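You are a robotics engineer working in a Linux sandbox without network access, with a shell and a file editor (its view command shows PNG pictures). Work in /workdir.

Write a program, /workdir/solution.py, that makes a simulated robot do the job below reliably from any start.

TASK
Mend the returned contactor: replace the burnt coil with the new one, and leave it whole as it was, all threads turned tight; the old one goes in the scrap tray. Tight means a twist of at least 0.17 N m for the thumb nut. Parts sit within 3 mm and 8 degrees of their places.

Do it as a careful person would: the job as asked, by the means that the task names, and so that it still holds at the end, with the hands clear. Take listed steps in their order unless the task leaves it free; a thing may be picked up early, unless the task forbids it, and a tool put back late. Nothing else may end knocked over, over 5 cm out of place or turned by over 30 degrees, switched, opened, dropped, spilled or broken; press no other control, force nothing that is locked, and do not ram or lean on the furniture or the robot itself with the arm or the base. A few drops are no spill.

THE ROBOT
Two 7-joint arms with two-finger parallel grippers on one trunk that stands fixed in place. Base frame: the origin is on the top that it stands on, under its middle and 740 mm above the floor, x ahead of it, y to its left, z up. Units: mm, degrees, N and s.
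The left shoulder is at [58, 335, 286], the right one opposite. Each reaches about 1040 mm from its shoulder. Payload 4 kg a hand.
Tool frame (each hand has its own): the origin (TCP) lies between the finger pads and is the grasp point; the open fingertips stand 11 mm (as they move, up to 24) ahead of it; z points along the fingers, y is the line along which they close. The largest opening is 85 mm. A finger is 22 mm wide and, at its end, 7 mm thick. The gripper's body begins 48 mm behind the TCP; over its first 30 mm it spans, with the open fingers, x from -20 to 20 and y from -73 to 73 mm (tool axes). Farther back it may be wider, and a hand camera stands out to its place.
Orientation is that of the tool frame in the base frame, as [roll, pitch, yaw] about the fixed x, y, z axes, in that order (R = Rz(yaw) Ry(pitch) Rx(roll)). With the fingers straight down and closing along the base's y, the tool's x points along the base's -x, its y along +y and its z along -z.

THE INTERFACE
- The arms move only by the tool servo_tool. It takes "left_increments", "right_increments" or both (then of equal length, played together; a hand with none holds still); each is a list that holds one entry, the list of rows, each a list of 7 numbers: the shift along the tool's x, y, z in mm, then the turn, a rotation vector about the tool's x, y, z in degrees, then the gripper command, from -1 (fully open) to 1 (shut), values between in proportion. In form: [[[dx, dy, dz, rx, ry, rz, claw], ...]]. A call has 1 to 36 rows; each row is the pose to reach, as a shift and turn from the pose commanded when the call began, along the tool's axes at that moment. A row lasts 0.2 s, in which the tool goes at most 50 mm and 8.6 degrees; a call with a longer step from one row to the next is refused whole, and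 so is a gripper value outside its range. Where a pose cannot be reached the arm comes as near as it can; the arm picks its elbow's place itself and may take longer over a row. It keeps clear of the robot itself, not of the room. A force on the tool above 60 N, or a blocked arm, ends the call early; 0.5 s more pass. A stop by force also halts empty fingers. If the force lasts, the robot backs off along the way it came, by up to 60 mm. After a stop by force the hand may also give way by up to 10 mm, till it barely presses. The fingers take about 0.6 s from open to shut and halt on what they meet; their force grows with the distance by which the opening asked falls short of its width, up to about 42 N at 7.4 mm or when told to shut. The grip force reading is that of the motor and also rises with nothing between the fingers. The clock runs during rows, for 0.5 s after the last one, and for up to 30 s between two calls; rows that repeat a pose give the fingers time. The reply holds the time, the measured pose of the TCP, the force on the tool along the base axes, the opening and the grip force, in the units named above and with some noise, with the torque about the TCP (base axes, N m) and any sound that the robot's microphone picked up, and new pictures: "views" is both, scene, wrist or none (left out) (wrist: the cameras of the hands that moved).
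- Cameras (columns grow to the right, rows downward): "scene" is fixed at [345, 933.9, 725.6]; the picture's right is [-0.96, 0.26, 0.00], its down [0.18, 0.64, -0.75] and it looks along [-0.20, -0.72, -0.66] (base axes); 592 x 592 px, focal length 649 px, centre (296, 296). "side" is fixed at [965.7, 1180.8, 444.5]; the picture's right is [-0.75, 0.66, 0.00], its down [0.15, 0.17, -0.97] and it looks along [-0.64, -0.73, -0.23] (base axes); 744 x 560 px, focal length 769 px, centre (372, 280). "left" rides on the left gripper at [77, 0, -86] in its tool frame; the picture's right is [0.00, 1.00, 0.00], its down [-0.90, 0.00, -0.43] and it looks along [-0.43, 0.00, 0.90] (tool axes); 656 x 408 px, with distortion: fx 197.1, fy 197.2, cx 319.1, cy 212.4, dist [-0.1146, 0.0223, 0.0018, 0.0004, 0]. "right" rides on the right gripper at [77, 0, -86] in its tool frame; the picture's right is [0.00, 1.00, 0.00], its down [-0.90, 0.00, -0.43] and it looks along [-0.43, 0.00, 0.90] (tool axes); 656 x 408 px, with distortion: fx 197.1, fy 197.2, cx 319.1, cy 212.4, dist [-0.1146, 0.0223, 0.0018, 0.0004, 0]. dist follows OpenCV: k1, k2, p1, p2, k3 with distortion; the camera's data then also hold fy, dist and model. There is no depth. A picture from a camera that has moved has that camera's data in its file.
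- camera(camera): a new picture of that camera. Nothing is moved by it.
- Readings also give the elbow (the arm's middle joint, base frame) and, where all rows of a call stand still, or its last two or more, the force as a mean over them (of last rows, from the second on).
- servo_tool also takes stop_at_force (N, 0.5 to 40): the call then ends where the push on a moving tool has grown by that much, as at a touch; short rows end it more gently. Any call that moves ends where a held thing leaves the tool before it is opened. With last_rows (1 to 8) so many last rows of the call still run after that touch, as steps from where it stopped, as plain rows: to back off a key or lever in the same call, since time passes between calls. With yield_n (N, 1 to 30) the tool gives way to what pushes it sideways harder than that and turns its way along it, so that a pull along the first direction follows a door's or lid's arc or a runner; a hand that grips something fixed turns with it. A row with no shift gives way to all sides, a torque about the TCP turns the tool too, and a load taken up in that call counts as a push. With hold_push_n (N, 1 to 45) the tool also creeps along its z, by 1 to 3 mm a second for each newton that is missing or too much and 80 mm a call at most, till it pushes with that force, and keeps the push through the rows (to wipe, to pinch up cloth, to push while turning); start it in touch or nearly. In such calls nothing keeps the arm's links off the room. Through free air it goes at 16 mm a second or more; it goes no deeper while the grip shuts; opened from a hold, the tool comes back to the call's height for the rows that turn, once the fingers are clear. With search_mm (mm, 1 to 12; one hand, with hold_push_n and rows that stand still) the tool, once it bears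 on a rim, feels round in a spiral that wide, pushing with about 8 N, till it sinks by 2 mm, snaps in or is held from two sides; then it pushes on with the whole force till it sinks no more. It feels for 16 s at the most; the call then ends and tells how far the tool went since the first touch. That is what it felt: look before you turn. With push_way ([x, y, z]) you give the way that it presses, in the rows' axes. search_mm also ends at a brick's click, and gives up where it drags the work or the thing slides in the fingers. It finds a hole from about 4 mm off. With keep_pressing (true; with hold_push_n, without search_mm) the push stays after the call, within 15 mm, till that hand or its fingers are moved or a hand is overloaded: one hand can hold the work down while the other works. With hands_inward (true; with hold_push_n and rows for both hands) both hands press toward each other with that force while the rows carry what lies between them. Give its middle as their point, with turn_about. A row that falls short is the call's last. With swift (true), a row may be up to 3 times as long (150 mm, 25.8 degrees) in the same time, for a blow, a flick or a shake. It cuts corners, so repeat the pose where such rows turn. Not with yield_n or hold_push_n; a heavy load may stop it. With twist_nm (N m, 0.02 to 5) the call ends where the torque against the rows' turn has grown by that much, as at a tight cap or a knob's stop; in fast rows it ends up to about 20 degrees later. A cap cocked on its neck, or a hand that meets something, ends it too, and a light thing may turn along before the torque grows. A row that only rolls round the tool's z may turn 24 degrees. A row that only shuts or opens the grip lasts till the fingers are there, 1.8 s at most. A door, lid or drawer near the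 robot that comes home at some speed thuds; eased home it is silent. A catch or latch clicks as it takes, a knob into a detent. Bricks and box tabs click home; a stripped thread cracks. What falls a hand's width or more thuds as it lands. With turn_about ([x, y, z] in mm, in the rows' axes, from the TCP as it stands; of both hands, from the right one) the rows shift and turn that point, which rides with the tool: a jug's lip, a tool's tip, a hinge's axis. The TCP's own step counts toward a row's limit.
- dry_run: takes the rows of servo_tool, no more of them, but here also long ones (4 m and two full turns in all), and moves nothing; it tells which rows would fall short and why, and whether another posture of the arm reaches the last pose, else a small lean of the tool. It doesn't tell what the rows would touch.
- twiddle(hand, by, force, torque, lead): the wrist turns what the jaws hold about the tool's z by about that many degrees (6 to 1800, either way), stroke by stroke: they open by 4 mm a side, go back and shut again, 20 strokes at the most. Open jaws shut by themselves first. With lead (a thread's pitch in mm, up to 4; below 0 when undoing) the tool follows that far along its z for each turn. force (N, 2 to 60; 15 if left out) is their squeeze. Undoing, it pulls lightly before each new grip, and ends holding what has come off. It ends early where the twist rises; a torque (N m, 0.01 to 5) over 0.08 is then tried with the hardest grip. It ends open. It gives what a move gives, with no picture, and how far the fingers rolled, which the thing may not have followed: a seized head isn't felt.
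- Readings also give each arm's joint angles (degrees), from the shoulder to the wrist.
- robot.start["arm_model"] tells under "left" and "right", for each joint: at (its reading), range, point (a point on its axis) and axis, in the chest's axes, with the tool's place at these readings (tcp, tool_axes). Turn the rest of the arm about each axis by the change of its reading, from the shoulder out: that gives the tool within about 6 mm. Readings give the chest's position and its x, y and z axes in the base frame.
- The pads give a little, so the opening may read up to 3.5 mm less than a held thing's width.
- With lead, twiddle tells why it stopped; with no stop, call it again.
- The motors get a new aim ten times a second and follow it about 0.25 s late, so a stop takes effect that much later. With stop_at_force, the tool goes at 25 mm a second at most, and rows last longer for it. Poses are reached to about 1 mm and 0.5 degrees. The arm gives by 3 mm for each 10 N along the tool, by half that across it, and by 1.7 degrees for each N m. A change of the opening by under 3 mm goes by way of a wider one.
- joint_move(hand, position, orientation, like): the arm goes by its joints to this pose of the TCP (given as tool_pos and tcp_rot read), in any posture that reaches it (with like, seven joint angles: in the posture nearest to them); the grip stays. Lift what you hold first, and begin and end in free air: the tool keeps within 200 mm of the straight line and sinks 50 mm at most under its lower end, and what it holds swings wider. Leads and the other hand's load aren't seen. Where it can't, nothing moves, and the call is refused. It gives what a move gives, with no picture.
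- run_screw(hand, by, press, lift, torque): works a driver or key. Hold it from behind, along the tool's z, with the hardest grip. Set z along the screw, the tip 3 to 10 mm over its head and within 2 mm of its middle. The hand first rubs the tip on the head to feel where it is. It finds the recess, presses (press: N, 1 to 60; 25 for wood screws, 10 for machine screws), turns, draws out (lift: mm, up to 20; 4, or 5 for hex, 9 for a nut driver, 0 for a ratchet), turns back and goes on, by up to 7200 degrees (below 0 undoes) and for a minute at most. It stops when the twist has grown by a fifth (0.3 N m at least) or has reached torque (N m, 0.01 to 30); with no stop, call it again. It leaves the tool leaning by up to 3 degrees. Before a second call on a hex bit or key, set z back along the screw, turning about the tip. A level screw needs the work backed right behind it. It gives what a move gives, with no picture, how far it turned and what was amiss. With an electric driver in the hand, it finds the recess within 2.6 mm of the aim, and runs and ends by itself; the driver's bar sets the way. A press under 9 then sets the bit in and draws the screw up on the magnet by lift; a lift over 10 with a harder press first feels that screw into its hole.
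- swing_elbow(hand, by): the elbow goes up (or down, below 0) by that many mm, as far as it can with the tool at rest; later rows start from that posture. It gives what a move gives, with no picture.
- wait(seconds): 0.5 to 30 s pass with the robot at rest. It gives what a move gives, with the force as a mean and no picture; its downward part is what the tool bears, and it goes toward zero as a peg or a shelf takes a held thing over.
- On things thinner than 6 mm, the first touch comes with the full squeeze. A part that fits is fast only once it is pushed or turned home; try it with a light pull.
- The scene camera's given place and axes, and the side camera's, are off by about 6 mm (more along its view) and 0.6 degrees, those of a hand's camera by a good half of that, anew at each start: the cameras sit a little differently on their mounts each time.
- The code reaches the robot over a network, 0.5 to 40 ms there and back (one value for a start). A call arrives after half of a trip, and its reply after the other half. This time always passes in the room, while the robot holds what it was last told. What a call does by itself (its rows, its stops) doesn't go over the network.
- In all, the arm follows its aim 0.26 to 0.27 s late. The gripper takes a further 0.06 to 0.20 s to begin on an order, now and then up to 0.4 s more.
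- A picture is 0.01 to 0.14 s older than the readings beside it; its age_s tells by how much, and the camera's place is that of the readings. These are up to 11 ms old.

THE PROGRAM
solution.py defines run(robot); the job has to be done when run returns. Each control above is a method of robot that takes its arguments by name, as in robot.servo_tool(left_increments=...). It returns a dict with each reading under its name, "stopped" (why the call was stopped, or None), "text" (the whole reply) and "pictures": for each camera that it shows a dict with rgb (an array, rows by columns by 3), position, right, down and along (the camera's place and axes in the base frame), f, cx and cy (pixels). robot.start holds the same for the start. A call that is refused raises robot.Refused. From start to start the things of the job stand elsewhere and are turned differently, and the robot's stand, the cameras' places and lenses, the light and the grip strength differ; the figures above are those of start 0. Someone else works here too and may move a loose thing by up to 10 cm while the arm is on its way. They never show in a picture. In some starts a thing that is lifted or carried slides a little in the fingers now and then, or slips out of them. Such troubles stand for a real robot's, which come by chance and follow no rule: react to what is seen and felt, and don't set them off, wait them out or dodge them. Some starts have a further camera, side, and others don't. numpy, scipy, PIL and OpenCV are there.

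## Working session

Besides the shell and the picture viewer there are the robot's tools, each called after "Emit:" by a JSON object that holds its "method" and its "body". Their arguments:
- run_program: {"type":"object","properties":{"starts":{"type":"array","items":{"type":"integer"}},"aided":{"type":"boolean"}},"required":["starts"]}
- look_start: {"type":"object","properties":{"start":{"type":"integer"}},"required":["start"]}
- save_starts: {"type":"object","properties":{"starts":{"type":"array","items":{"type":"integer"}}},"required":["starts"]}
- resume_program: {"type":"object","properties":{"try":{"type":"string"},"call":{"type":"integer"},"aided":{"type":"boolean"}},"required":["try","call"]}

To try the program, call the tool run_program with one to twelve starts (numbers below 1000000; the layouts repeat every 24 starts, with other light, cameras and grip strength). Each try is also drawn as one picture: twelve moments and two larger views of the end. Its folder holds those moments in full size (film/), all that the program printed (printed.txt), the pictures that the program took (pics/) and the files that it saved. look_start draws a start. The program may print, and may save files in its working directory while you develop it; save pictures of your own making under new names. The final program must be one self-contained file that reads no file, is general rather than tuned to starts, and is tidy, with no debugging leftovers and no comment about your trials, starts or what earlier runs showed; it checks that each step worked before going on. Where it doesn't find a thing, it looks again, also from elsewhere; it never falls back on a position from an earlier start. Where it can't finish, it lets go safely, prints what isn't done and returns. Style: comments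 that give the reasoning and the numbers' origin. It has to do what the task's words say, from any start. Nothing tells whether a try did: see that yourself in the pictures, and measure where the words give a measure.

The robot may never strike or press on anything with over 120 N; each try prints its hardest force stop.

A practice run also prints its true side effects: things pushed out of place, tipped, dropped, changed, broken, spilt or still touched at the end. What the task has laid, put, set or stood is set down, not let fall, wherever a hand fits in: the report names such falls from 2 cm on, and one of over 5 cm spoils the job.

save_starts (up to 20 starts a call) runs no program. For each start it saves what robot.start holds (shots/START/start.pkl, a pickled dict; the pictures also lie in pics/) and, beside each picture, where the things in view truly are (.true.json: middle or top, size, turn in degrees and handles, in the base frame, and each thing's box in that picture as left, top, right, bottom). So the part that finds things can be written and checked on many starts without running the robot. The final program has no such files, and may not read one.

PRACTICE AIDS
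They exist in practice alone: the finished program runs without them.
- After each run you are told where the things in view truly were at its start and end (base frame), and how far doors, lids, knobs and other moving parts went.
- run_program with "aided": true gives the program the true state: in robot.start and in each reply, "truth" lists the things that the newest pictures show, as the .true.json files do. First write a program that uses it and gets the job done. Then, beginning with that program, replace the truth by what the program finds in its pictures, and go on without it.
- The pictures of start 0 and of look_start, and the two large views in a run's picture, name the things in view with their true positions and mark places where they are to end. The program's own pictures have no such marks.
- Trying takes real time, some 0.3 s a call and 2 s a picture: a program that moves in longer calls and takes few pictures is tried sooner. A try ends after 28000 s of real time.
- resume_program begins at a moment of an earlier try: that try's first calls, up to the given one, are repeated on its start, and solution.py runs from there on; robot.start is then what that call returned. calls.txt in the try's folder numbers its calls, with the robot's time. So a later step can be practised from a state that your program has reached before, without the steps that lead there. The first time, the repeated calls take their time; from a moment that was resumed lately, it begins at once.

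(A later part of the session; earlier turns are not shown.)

```bash
cd /workdir; ls; wc -l src/*; cat build.py; cat src/a_head.py src/b_models.py
```

```text
__pycache__
ana.py
build.py
devlib.py
dry.pkl
ed.py
explore_full.py
gmap.py
lg.sh
mm.py
mock.py
montage.py
off.py
pics
runs
shots
solution.py
src
start0
sv.py
t1.py
t10.py
t11.py
t12.py
t13.py
t14.py
t15.py
t2.py
t3.py
t4.py
t5.py
t6.py
t7.py
t8.py
t9.py
t_overlay.py
vt.py
    86 src/a_head.py
   187 src/b_models.py
   296 src/c_vision.py
   348 src/d_arm.py
   395 src/e_cell.py
   606 src/f_job.py
    21 src/x_dry.py
    30 src/x_play.py
   213 src/z_dev.py
  2182 total
import sys
parts=['a_head','b_models','c_vision','d_arm','e_cell','f_job']
src=''.join(open(f'/workdir/src/{p}.py').read() for p in parts)
if len(sys.argv)>1 and sys.argv[1]=='dev':
    src+='\n\nDEV='+repr(dict(a.split('=',1) for a in sys.argv[2:]))+'\n'+open('/workdir/src/z_dev.py').read()
compile(src,'solution.py','exec')
open('/workdir/solution.py','w').write(src)
print(len(src.splitlines()),'lines')
import contextlib
import copy
import itertools
import re
from collections import namedtuple

import cv2
import numpy as np
from scipy.spatial import ConvexHull
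from scipy.spatial.transform import Rotation

# ---------------------------------------------------------------------------
# Geometry. Millimetres and degrees throughout; a pose is a 4x4 matrix.
# ---------------------------------------------------------------------------

X, Y, Z = np.eye(3)


def norm(v):
    return np.linalg.norm(v, axis=-1)


def unit(v):
    v = np.asarray(v, float)
    return v / (norm(v)[..., None] + 1e-12)


def wrap(angle):
    return (angle + 180.0) % 360.0 - 180.0


def angle_between(a, b):
    return np.degrees(np.arccos(np.clip(np.sum(unit(a) * unit(b), axis=-1), -1, 1)))


def bearing(v):
    return np.degrees(np.arctan2(v[..., 1], v[..., 0]))


def rot(vector):
    return cv2.Rodrigues(np.radians(np.asarray(vector, float)))[0]


def rotvec(R):
    return Rotation.from_matrix(R).as_rotvec(degrees=True)


def swing(a, b):
    """The shortest rotation that takes the direction a to b."""
    axis = np.cross(a, b)
    if norm(axis) < 1e-9:
        axis = np.cross(a, X if abs(a[0]) < 0.9 else Y)
    return rot(unit(axis) * angle_between(a, b))


def frame(place=(0, 0, 0), R=None):
    T = np.eye(4)
    T[:3, 3] = place
    if R is not None:
        T[:3, :3] = R
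    return T


def inv(T):
    return frame(-T[:3, :3].T @ T[:3, 3], T[:3, :3].T)


def apply(T, points):
    return np.asarray(points, float) @ T[:3, :3].T + T[:3, 3]


def shifted(T, shift):
    return frame(shift) @ T


def turned(T, vector, about):
    R = rot(vector)
    return frame(about - R @ about, R) @ T


def part_of(T, share):
    return frame(T[:3, 3] * share, rot(rotvec(T[:3, :3]) * share))


def tilt_of(T):
    return angle_between(T[:3, 2], Z)


# ---------------------------------------------------------------------------
# What the things look like: boxes and discs of a few materials.
# ---------------------------------------------------------------------------

# Mean and spread of each material's colour, measured against the bench top:
# log brightness, red minus green, yellow minus blue (see View.colour).
COLOURS = {
    'bench': ((0.02, 0.00, 0.00), (0.17, 0.015, 0.022)),
    'shade': ((-0.45, 0.00, 0.00), (0.30, 0.020, 0.030)),
    'grey': ((-0.08, 0.00, 0.00), (0.28, 0.015, 0.022)),
    'white': ((0.05, 0.01, 0.00), (0.25, 0.020, 0.028)),
    'metal': ((-0.25, 0.00, 0.00), (0.35, 0.018, 0.025)),
    'print': ((-0.45, 0.00, 0.00), (0.40, 0.030, 0.040)),
    'steel': ((-0.70, -0.02, -0.06), (0.40, 0.022, 0.032)),
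    'slate': ((-0.45, -0.03, -0.08), (0.30, 0.018, 0.030)),
    'black': ((-1.35, 0.00, 0.00), (0.40, 0.035, 0.045)),
    'soot': ((-1.40, 0.08, 0.07), (0.35, 0.060, 0.060)),
    'hole': ((-1.10, 0.15, 0.20), (0.50, 0.200, 0.250)),
    'brass': ((-0.20, 0.18, 0.50), (0.40, 0.050, 0.120)),
    'yellow': ((-0.25, 0.12, 0.52), (0.30, 0.050, 0.160)),
    'copper': ((-0.70, 0.45, 0.42), (0.35, 0.150, 0.130)),
    'brown': ((-0.80, 0.27, 0.22), (0.35, 0.090, 0.080)),
    'red': ((-0.70, 0.80, 0.42), (0.42, 0.230, 0.130)),
    'blue': ((-0.50, -0.27, -0.56), (0.22, 0.070, 0.110)),
}
MATERIALS = list(COLOURS)
MEAN, SPREAD = (np.array([COLOURS[m][k] for m in MATERIALS], np.float32) for k in (0, 1))
CORNERS = np.array(list(itertools.product((-1, 1), repeat=3)), float)


def box(material, x, y, z, mirror=''):
    """Ranges are (from, to), or a full width about zero. Mirrored copies by axis name."""
    lo, hi = np.array([(-r / 2, r / 2) if np.isscalar(r) else r for r in (x, y, z)], float).T
    signs = itertools.product(*[(1, -1) if axis in mirror else (1,) for axis in 'xyz'])
    return [(material, False, (lo + hi) / 2 * s, (hi - lo) / 2) for s in signs]


def disc(material, x, y, diameter, z, mirror=''):
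    r = diameter / 2
    return [(material, True, mid, half)
            for _, _, mid, half in box(material, (x - r, x + r), (y - r, y + r), z, mirror)]


class Shape:
    def __init__(self, *groups):
        self.solids = [solid for group in groups for solid in group]
        self.material = np.array([MATERIALS.index(s[0]) for s in self.solids])
        self.round, self.mid, self.half = (np.array([s[k] for s in self.solids]) for k in (1, 2, 3))
        turn = np.radians(np.arange(0, 360, 15))
        rims = np.vstack([np.c_[np.cos(turn), np.sin(turn), np.full(len(turn), z)] for z in (-1, 1)])
        points = np.vstack([mid + half * (rims if is_round else CORNERS)
                            for _, is_round, mid, half in self.solids])
        self.hull = points[ConvexHull(points).vertices]
        self.centre = (points.min(0) + points.max(0)) / 2
        self.size = np.ptp(points, axis=0)
        self.radius = norm(points - self.centre).max()

    def at(self, place):
        """The solids, moved, to build a larger shape from."""
        return [(m, is_round, mid + place, half) for m, is_round, mid, half in self.solids]

    def cast(self, eye, rays):
        """For each ray: the distance to the surface, the solid, and the axis of the face met."""
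        o = (np.asarray(eye).reshape(1, -1, 3) - self.mid[:, None]).astype(np.float32)
        d = np.where(np.abs(rays) < 1e-7, 1e-7, rays).astype(np.float32)
        half = self.half.astype(np.float32)
        near, far = [], []
        for k in range(3):
            middle, width = -o[..., k] / d[:, k], half[:, k, None] / np.abs(d[:, k])
            near.append(middle - width)
            far.append(middle + width)
        for i in np.flatnonzero(self.round):
            a = d[:, 0] ** 2 + d[:, 1] ** 2
            middle = -(o[i, :, 0] * d[:, 0] + o[i, :, 1] * d[:, 1]) / a
            miss = (o[i, :, 0] * d[:, 1] - o[i, :, 1] * d[:, 0]) ** 2 / a
            chord = (half[i, 0] ** 2 - miss) / a
            width = np.sign(chord) * np.sqrt(np.abs(chord))
            near[0][i] = near[1][i] = middle - width
            far[0][i] = far[1][i] = middle + width
        enter = np.maximum(np.maximum(near[0], near[1]), near[2])
        leave = np.minimum(np.minimum(far[0], far[1]), far[2])
        enter[(enter > leave) | (enter < 0)] = np.inf
        solid, ray = enter.argmin(0), np.arange(len(d))
        return enter[solid, ray], solid, np.argmax([n[solid, ray] for n in near], axis=0)

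    def outline(self, eye, spacing):
        """Points on all edges, with their directions and solids. Some will be hidden."""
        parts = []

        def line(i, mid, half):
            n = int(2 * norm(half) / spacing + 0.3)
            t = (2 * np.arange(n) + 1)[:, None] / max(n, 1) - 1
            parts.append(np.c_[mid + 0.9 * t * half, np.tile(unit(half), (n, 1)), np.full(n, i)])

        for i, (_, is_round, mid, half) in enumerate(self.solids):
            facing = np.where(eye > mid, 1.0, -1.0)
            # A printed patch has no thickness to speak of: only its near face counts.
            ends = [(facing[k],) if half[k] < 0.3 else (-1, 1) for k in range(3)]
            if is_round:
                turn = np.linspace(0, 2 * np.pi, max(6, int(2 * np.pi * half[0] / spacing)), endpoint=False)
                out = np.c_[np.cos(turn), np.sin(turn), 0 * turn]
                for end in ends[2]:
                    parts.append(np.c_[mid + (out + end * Z) * half, np.cross(Z, out), np.full(len(out), i)])
                toward = (eye - mid) * (1, 1, 0)
                aside = np.degrees(np.arccos(min(1.0, half[0] / (norm(toward) + 1e-9))))
                for side in (-1, 1):
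                    line(i, mid + half[0] * rot(side * aside * Z) @ unit(toward), half * Z)
            else:
                for k in range(3):
                    for corner in itertools.product(*[(0,) if j == k else ends[j] for j in range(3)]):
                        line(i, mid + half * corner, half * np.eye(3)[k])
        table = np.vstack(parts)
        return table[:, :3], table[:, 3:6], table[:, 6].astype(int)

    def distance(self, points):
        """From points in the shape's frame to its surface; below zero inside."""
        d = np.abs(points[..., None, :] - self.mid)
        gap = d - self.half
        gap[..., self.round, 0] = norm(d[..., self.round, :2]) - self.half[self.round, 0]
        gap[..., self.round, 1] = -np.inf
        return (norm(np.maximum(gap, 0)) + np.minimum(gap.max(-1), 0)).min(-1)


def coil(flange, winding, terminal, *label):
    return Shape(box(flange, 36, 42, (0, 3)), box(winding, 34, 40, (3, 28)), box(flange, 36, 42, (28, 31)),
                 box('hole', 15.2, 15.2, (-0.05, 31.05)), box(terminal, 27, (-24, -20), (20, 30)), *label)


# Measured in close pictures. Each part's origin is the middle of its underside, x runs along
# the contactor, and -y is its front, where the jig's label asks for the coil's terminals.
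JIG = Shape(box('slate', 160, 110, (0, 10)), box('yellow', 84, (-53, -42), (10, 10.4)),
            box('metal', 88, (29, 37.5), (10, 17), 'y'), box('metal', (44.7, 53.5), 56, (10, 17), 'x'))
HOUSING = Shape(box('black', 88, 56, (10, 15)), box('black', (27, 44), 56, (15, 56), 'x'),
                box('black', (27, 40.4), 49, (56, 63), 'x'), disc('metal', 34, 0, 6, (63, 114), 'x'),
                box('yellow', 42, (-27.5, -23), (15, 20)), box('steel', 51.4, 14, (15, 25)),
                box('steel', 13, 14, (25, 45)), box('steel', (19.5, 25.7), 14, (25, 45), 'x'))
NEW_COIL = coil('white', 'copper', 'yellow', box('grey', 27, (-20.2, -20), (5, 20)))
BURNT_COIL = coil('brown', 'soot', 'brown')
ARMATURE = Shape(box('steel', 51.4, 14, (19.5, 27)), box('steel', (19.5, 25.7), 14, (0, 19.5), 'x'),
                 box('steel', 13, 14, (0, 19.5)), disc('print', 0, 0, 24, (6.5, 19.5)),
                 box('red', 17, 45.6, (27, 32)), box('red', 10.2, 39.6, (32, 42.2)))
HEAD = Shape(box('grey', 88, 56, (38, 46)), box('grey', 88, (25, 28), (0, 38), 'y'),
             box('grey', (41, 44), 50, (0, 38), 'x'), box('shade', 82, 50, (1, 38)),
             box('red', 10, 18, (46, 46.2)), disc('hole', 34, 0, 7.5, (46, 46.05), 'x'),
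             box('brass', (15, 29), (27.9, 28.05), (20.5, 34), 'xy'), box('brass', 14, (27.9, 28.05), (20.5, 34), 'y'),
             box('hole', (17.7, 26.3), (28, 28.1), (22, 30), 'xy'), box('hole', 8.6, (28, 28.1), (22, 30), 'y'),
             box('print', 46, (27.9, 28.05), (3, 15), 'y'))
NUT = Shape(disc('brass', 0, 0, 14, (0, 6)), disc('brass', 0, 0, 24.7, (6, 17)),
            disc('hole', 0, 0, 6.4, (-0.05, 17.05)))
TRAY = Shape(box('red', 150, 120, (0, 4)), box('red', 150, (56, 60), (4, 30), 'y'),
             box('red', (71, 75), 112, (4, 30), 'x'))
BOARD = Shape(box('blue', 120, 130, (0, 8)))
# The leaflet leans back on a stand. Its frame lies in the sheet; the patches are its drawings.
LEAFLET = Shape(box('white', 420, (0, 297), (-3, 0)), box('grey', (56, 189), (24, 108), (0, 0.1)),
                disc('brass', 73, 66, 37, (0, 0.2)), disc('brass', 171, 66, 37, (0, 0.2)),
                box('red', (114.5, 129.5), (52, 80), (0, 0.2)), box('black', (-72, 17), (20, 62), (0, 0.1)),
                disc('brass', -54, 119, 21, (0, 0.2)), disc('brass', -6, 101, 21, (0, 0.2)),
                disc('brass', -120, 127, 23, (0, 0.2)), box('black', (-194, -120), (155, 195), (0, 0.1)))
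LEAFLET_PANEL = Shape(LEAFLET.solids[1:5])
LEAFLET_LEAN = rot(62 * X)
# The pads of the open gripper in the tool frame, as a calibrated hand camera shows them.
PADS = Shape(box('print', (-11.8, 12), (43.5, 49.1), (-26.5, 11.6), 'y'))


def fingertip(opening):
    """How far the fingertips stand ahead of the TCP: they swing on links 57 mm long."""
    return min(24.0, np.sqrt(57.15 ** 2 - (opening / 2 - 5.1) ** 2) - 32.2)


def finger_shape(opening):
    """The gripper as its own camera sees it, a little too large, to tell what it hides."""
    inner, tip = opening / 2, fingertip(opening)
    return Shape(box('black', 25, (inner - 1, inner + 9), (tip - 45, tip + 1.5), 'y'),
                 box('black', 24, (inner + 9, inner + 18), (tip - 45, tip - 4), 'y'),
                 box('black', 42, (0.6 * inner - 2, inner + 40), (-70, tip - 38), 'y'),
                 box('black', 50, 170, (-110, -46)))


class Thing:
    def __init__(self, name, shape, pose=None):
        self.name, self.shape, self.pose = name, shape, pose

    @property
    def centre(self):
        return apply(self.pose, self.shape.centre)
```

```bash
cd /workdir; cat src/d_arm.py
```

```text
# ---------------------------------------------------------------------------
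# The arms: reach, clearance and motion.
# ---------------------------------------------------------------------------

UPPER_ARM, FOREARM, HAND = 421.0, 314.0, 309.5    # link lengths, from the arm model
MAX_TILT = 55                                     # beyond this the hand's body meets the bench
SQUEEZE = 12                                      # asked below a part's width: the full grip force


class Mishap(Exception):
    """A step went wrong in a way that a fresh look and another try may put right."""


class NoWay(Mishap):
    """The arm cannot get to a pose."""


class Stuck(Exception):
    """The job cannot be finished."""


def down(heading):
    """Fingers straight down, with the camera (the tool's x) toward that bearing."""
    return rot(heading * Z) @ np.diag([1.0, -1.0, -1.0])


def backed(tool, distance):
    return tool @ frame(-distance * Z)


def apart(tools, tool):
    """How far poses are from one another: a degree of turn moves the hand camera by about a millimetre."""
    return norm(tools[..., :3, 3] - tool[..., :3, 3]) + angle_between(tools[..., :3, 0], tool[..., :3, 0])


def rod(start, end, radius):
    """A link of the robot as a thing."""
    start, length = np.asarray(start, float), norm(np.subtract(end, start))
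    shape = Shape(disc('grey', 0, 0, 2 * radius, (0, length)))
    return Thing('robot', shape, frame(start, swing(Z, unit(end - start))))


# The stand between the arms: foot, clamp and leaning pole, measured in the room's pictures.
STAND = [rod((0, 0, 0), (0, 0, 70), 50), rod((-95, 0, 100), (80, 0, 100), 36), rod((0, 0, 70), (-175, 0, 900), 28)]


def hand_spheres(opening):
    """Rows of x, y, z and radius that enclose the hand, in the tool frame."""
    inner, tip = opening / 2, fingertip(opening)
    half = [(x, inner + 3.5, tip - z, 3.7) for x in (-7.3, 0, 7.3) for z in (3.7, 11, 20, 30)]
    half += [(x, inner + 10, tip - z, 5.5) for x in (-5, 5) for z in (11, 22, 34)]
    half += [(0, inner + 12, tip - 50, 17), (0, 30 + 0.6 * inner, -55, 19), (0, 45, -78, 21), (0, 16, -68, 21),
             (22, 22, -100, 22), (-22, 22, -100, 22), (65, 25, -152, 25)]
    body = [(83, 0, -100, 25), (60, 0, -115, 18), (-45, 0, -96, 25)] + [(0, 0, -z, 47) for z in range(124, 320, 31)]
    return np.vstack([half, np.array(half) * (1, -1, 1, 1), body])


def load_spheres(shape):
    """Spheres that fill a held part's bounding box, in its own frame."""
    radius = 6.0
    ticks = [np.linspace(-h, h, int(h / 5) + 2) for h in shape.size / 2 - radius]
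    points = shape.centre + np.array(list(itertools.product(*ticks)))
    points = points[shape.distance(points) < 2]
    return np.c_[points, np.full(len(points), radius)]


def gaps(points, radii, things):
    """For each row of spheres, the least distance to any of the things."""
    least = np.full(len(points), 200.0)
    for thing in things:
        local, shape = apply(inv(thing.pose), points), thing.shape
        gap = norm(np.maximum(np.abs(local - shape.centre) - shape.size / 2, 0)) - radii
        close = gap < 25
        gap[close] = shape.distance(local[close]) - np.broadcast_to(radii, gap.shape)[close]
        least = np.minimum(least, gap.min(-1, initial=np.inf))
    return least


def detour(a, b, free):
    """Waypoints between two polar poses, found by growing a random tree from each till they meet."""
    chance, trees = np.random.default_rng(1), ([[a]], [[b]])
    scale = np.array([8, 1, 1, 3, 3, 1])    # about how many mm each coordinate moves the hand
    for k in range(900):
        tree, other, margin = trees[k % 2], trees[1 - k % 2], max(7, 14 - k / 50)
        target = a + chance.random(6) * (b - a) + chance.normal(size=6) * (15, 130, 0, 10, 10, 60)
        target[2] = chance.uniform(max(80, min(a[2], b[2])), 380)
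        branch = min(tree, key=lambda path: norm((path[-1] - target) * scale))
        node = branch[-1] + (target - branch[-1]) * chance.random(6) * (chance.random(6) < 0.6)
        if not free(branch[-1], node, margin):
            continue
        tree.append([*branch, node])
        rest = min(other, key=lambda path: norm((path[-1] - node) * scale))
        if free(node, rest[-1], margin):
            way = [*branch, node, *rest[::-1]][::1 - 2 * (k % 2)]
            for i in range(len(way) - 2, 0, -1):
                if free(way[i - 1], way[i + 1], margin):
                    del way[i]
            return way
    return []


class Arm:
    def __init__(self, cell, name):
        self.cell, self.name, self.camera = cell, name, Camera()
        base, shoulder = self.joint_points()[:2]
        self.shoulder = np.r_[base[:2], shoulder[2]]
        self.column = rod(self.shoulder * (1, 1, 0), self.shoulder + 50 * Z, 48)
        self.tower = rod(self.shoulder * (1, 1, 0), self.shoulder + 430 * Z, 48)    # with the upper arm over it
        self.aim, self.opening = self.pose, 85.0
        self.barred = []    # tool poses that the servo fell short of
        self.lens = apply(inv(self.pose), cell.robot.start['pictures'][name]['position'])
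        self.held = self.hold = None    # the part in the fingers, and its pose in the tool frame

    def reading(self, key):
        return np.array(self.cell.reply[f'{self.name}_{key}'], float)

    @property
    def pose(self):
        return frame(self.reading('tool_pos'),
                     Rotation.from_euler('xyz', self.reading('tcp_rot'), degrees=True).as_matrix())

    def joint_points(self):
        start = self.cell.robot.start
        model, T = start['arm_model'][self.name], frame(start['chest position'], np.transpose(start['chest axes']))
        points = []
        for point, axis, at, now in zip(model['point'], model['axis'], model['at'], self.reading('joint angles')):
            points.append(apply(T, point))
            T = T @ turned(np.eye(4), unit(axis) * (now - at), np.array(point))
        return points

    def links(self):
        """The moving links as they stand now, without the fingers."""
        _, shoulder, _, elbow, _, wrist, _ = self.joint_points()
        over = 45 * unit(elbow - shoulder)
        palm, camera, behind = apply(self.pose, [(0, 0, -80), (108, 0, -115), (-70, 0, -115)])
        return [rod(shoulder, elbow + over, 55), rod(elbow, wrist + 40 * unit(wrist - elbow), 50),
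                rod(wrist, palm, 50), rod(camera, behind, 45)]

    def fingers(self):
        return Thing('robot', finger_shape(self.reading('grip_width')), self.pose)

    # -- what the arm can do ------------------------------------------------

    def posture(self, tools):
        """Elbow, wrist, last joint's angle and room to the joint limits, with the elbow kept up."""
        x, z = tools[:, :3, 0], tools[:, :3, 2]
        wrist = tools[:, :3, 3] - HAND * z
        line = wrist - self.shoulder
        span, side = norm(line), unit(np.cross(Z, line))
        lift = np.arccos(np.clip((UPPER_ARM ** 2 + span ** 2 - FOREARM ** 2) / (2 * UPPER_ARM * span), -1, 1))[:, None]
        elbow = self.shoulder + UPPER_ARM * (np.cos(lift) * unit(line) + np.sin(lift) * np.cross(unit(line), side))
        forearm = unit(wrist - elbow)
        hinge, bend = unit(np.cross(forearm, z)), angle_between(forearm, z)
        roll = np.degrees(np.arctan2(np.sum(x * hinge, -1), np.sum(x * np.cross(z, hinge), -1)))
        tilt = angle_between(z, -Z)
        # The elbow's range allows a span of 243 to 735 mm, the wrist bends by 117 degrees at most,
        # and a nearly straight wrist would have to spin to follow a tilt.
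        room = np.min([(span - 246) / 3, (728 - span) / 3, 112 - bend, bend - np.minimum(tilt + 2, 15),
                       125 - angle_between(hinge, side), 168 - np.abs(roll), 170 - np.abs(bearing(line)),
                       (MAX_TILT - tilt) * 5, (norm(line[:, :2]) - 170) / 3], axis=0)
        return elbow, wrist, roll, room

    def spheres(self, tools, opening, load=None):
        local = hand_spheres(opening) if load is None else np.vstack([hand_spheres(opening), load])
        return local[:, :3] @ tools[:, :3, :3].transpose(0, 2, 1) + tools[:, None, :3, 3], local[:, 3]

    def link_spheres(self, tools):
        elbow, wrist, _, _ = self.posture(tools)
        t = np.linspace(0.15, 1, 7)[:, None]
        return np.hstack([a[:, None] + t * (b - a)[:, None] for a, b in ((elbow, wrist), (self.shoulder[None], elbow))]), 50.0

    def clearance(self, tools, opening, things, load=None, bench=True):
        """The least gap between the arm at each tool pose and the bench, the stand or the things."""
        fixed = [*STAND, *things, self.other.tower]
        points, radii = self.spheres(tools, opening, load)
        gap = np.minimum(gaps(points, radii, [*fixed, self.column]), gaps(*self.link_spheres(tools), fixed))
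        for barred in self.barred:
            gap = np.minimum(gap, apart(tools, barred) - 12)
        return np.minimum(gap, (points[..., 2] - radii).min(1)) if bench else gap

    @property
    def other(self):
        return next(arm for arm in self.cell.arms if arm is not self)

    def polar(self, tool):
        """Bearing and distance from the shoulder, height, tilt and roll. Moving evenly in these
        keeps the hand off its own column and the last joint inside its range."""
        line = tool[:3, 3] - self.shoulder * (1, 1, 0)
        R = rot(-bearing(line) * Z) @ tool[:3, :3]
        lean = swing(-Z, R[:, 2])
        roll = bearing(lean.T @ R[:, 0])
        roll += 360 * np.round((self.posture(tool[None])[2][0] - roll) / 360)
        return np.array([bearing(line), norm(line[:2]), line[2], *rotvec(lean)[:2], roll])

    def from_polar(self, polar):
        turn, distance, height, lean_x, lean_y, roll = polar
        return frame(self.shoulder * (1, 1, 0), rot(turn * Z)) @ frame((distance, 0, height),
                                                                     rot((lean_x, lean_y, 0)) @ down(roll))

    def leg(self, a, b, stride, turn, eased=False):
        """Tool poses from polar a to b, at most stride mm and turn degrees apart."""
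        d = b - a
        length = norm([np.radians(d[0]) * max(a[1], b[1]), d[1], d[2]])
        angle = abs(d[0] + d[5]) + norm(d[3:5]) + abs(d[0]) * np.radians(max(norm(a[3:5]), norm(b[3:5])))
        speeds = np.ones(int(max(length / stride, angle / turn)) + 1)
        if eased:
            speeds = np.r_[0.3, 0.7, speeds[1:], 0.7, 0.3]
        return [self.from_polar(a + d * s) for s in np.cumsum(speeds) / speeds.sum()]

    def route(self, goal):
        """Polar waypoints to the goal: straight, else as low over things as will do, else round them."""
        things = [*self.cell.things_but(self.held), *self.other.links(), self.other.fingers()]
        load = None
        if self.held:
            load = load_spheres(self.held.shape)
            load[:, :3] = apply(self.hold, load[:, :3])
        opening = max(self.opening, self.reading('grip_width'))
        ends = np.array([self.aim, goal])
        slack, end_gaps = min(0, self.posture(ends)[3].min()) - 3, self.clearance(ends, opening, things, load)

        def free(a, b, margin=14):
            tools = np.array([self.from_polar(a), *self.leg(a, b, 12, 6)])
            _, _, roll, room = self.posture(tools)
            if room.min() < slack or np.abs(np.diff(roll)).max() > 45:
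                return False
            # Near either end the way may be as tight as that end is.
            needed = np.minimum(margin, (end_gaps - 2 + apart(tools[:, None], ends) / 30).min(1))
            return (self.clearance(tools, opening, things, load) >= needed).all()

        def raised(polar, height):
            return np.r_[polar[:2], max(polar[2], height), polar[3:]]

        def legs(way):
            return [(p, q) for p, q in zip(way, way[1:]) if np.abs(p - q).max() > 1e-3]

        a, b = self.polar(self.aim), self.polar(goal)
        heights = [h for h in (0, 110, 150, 190, 240, 310, 380) if h == 0 or h > min(a[2], b[2])]
        ways = [[a, b]] * bool(abs(a[2] - b[2]) < 30 or norm(ends[0, :2, 3] - ends[1, :2, 3]) < 30)
        ways += [[a, raised(a, h or b[2]), raised(b, h or a[2]), b] for h in heights]
        for way in ways:
            if all(free(p, q) for p, q in legs(way)):
                return legs(way)
        return legs(detour(a, b, free)) or None

    # -- moving -------------------------------------------------------------

    def send(self, rows, **options):
        """One servo call. Returns why it stopped early, or None."""
        rows = np.array(rows, float)
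        self.aim = self.aim @ frame(rows[-1, :3], rot(rows[-1, 3:6]))
        self.opening = rows[-1, 6]
        rows[:, 6] = np.clip(1 - 2 * rows[:, 6] / 85, -1, 1)
        reply = self.cell.call('servo_tool', **{f'{self.name}_increments': [rows.tolist()]}, **options)
        short = any('out of reach' in key for key in reply)
        if reply['stopped'] or short or 'hold_push_n' in options:
            self.aim = self.pose
        if self.held:
            # Empty fingers close to the opening asked, which is well under the part's width.
            if self.reading('grip_width') < self.opening + SQUEEZE / 3:
                self.held.sure, self.held = False, None
                raise Mishap('a part slipped out of the fingers')
            self.held.pose = self.pose @ self.hold
        if short:
            self.barred.append(self.pose)
            self.raise_elbow()
            raise NoWay(f'the {self.name} arm fell short of a pose')
        return reply['stopped']

    def follow(self, tools, **options):
        while tools:
            steps = [inv(self.aim) @ tool for tool in tools[:36]]
            rows = [[*step[:3, 3], *rotvec(step[:3, :3]), self.opening] for step in steps]
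            # Rotation vectors wrap at half a turn, so a call ends before that.
            rows = list(itertools.takewhile(lambda row: norm(row[3:6]) < 150, rows))
            stopped = self.send(rows, **options)
            if stopped:
                return stopped
            tools = tools[len(rows):]
        return None

    def room_to_roll(self, angle):
        """How much of this turn about the tool's z the servo would carry out, less a margin."""
        turns = np.linspace(0, angle + np.copysign(8, angle), 37)
        rows = [[0, 0, 0, 0, 0, turn, 1 - 2 * self.opening / 85] for turn in turns[1:]]
        reply = self.cell.robot.dry_run(**{f'{self.name}_increments': [rows]})
        short = re.search(r'fall short: row (\d+)', reply['text'])
        return turns[int(short[1]) - 1 if short else -1] - np.copysign(8, angle)

    def elbow_drift(self):
        return norm(self.reading('elbow') - self.posture(self.pose[None])[0][0])

    def raise_elbow(self, allowed=20):
        """The servo lets the elbow wander as the hand turns; planning counts on it being up."""
        if self.elbow_drift() > allowed:
            self.cell.call('swing_elbow', hand=self.name, by=300)
            self.aim = self.pose

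    def travel(self, goal, right_of_way=True):
        if apart(self.aim, goal) < 3:
            return
        if right_of_way:
            self.cell.make_way(self, goal)
        self.raise_elbow(allowed=90)
        legs = self.route(goal)
        if legs is None:
            self.barred.append(goal)
            raise NoWay(f'the {self.name} arm has no free way')
        tools = [tool for a, b in legs for tool in self.leg(a, b, 42, 7.8, eased=True)]
        self.other.barred.clear()
        if self.follow(tools + [goal]):
            raise Mishap(f'the {self.name} arm was stopped on its way')

    def try_travel(self, goal, right_of_way=True):
        """For poses that can be done without. Says whether the arm got there."""
        try:
            self.travel(goal, right_of_way)
        except NoWay:
            return False
        return True

    def slide(self, goal, stride, force=None):
        """Moves straight, stride mm a row. With a force (N), stops at a touch and says so."""
        start, step = self.aim, inv(self.aim) @ goal
        count = int(max(norm(step[:3, 3]) / stride, norm(rotvec(step[:3, :3])) / 5)) + 1
        tools = [start @ part_of(step, s) for s in np.arange(1, count + 1) / count]
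        if self.follow(tools, **({'stop_at_force': force} if force else {})):
            return True
        # Each pose is missed by up to 1 mm at random, but a miss that persists is an error of the aim.
        self.aim = self.aim @ part_of(inv(self.aim) @ self.pose, 0.3)
        return False

    def roll(self, angle):
        self.send([[0, 0, 0, 0, 0, turn, self.opening] for turn in np.linspace(0, angle, int(abs(angle) / 20) + 2)[1:]])

    def set_fingers(self, opening):
        self.send([[0, 0, 0, 0, 0, 0, min(opening, 85)]] * 2)
        return float(self.reading('grip_width'))

    def look(self):
        picture = self.cell.robot.camera(camera=self.name)['pictures'][self.name]
        near = [self.fingers(), self.other.fingers(), *self.other.links(), *self.cell.fixtures()]
        if self.held:
            near.append(Thing('held', self.held.shape, self.pose @ self.hold))
        # The camera's given place and the tool's reading differ by a millimetre. The tool's counts,
        # since what is seen is to be reached with it.
        return View({**picture, 'position': apply(self.pose, self.lens)}, self.camera, near)
```

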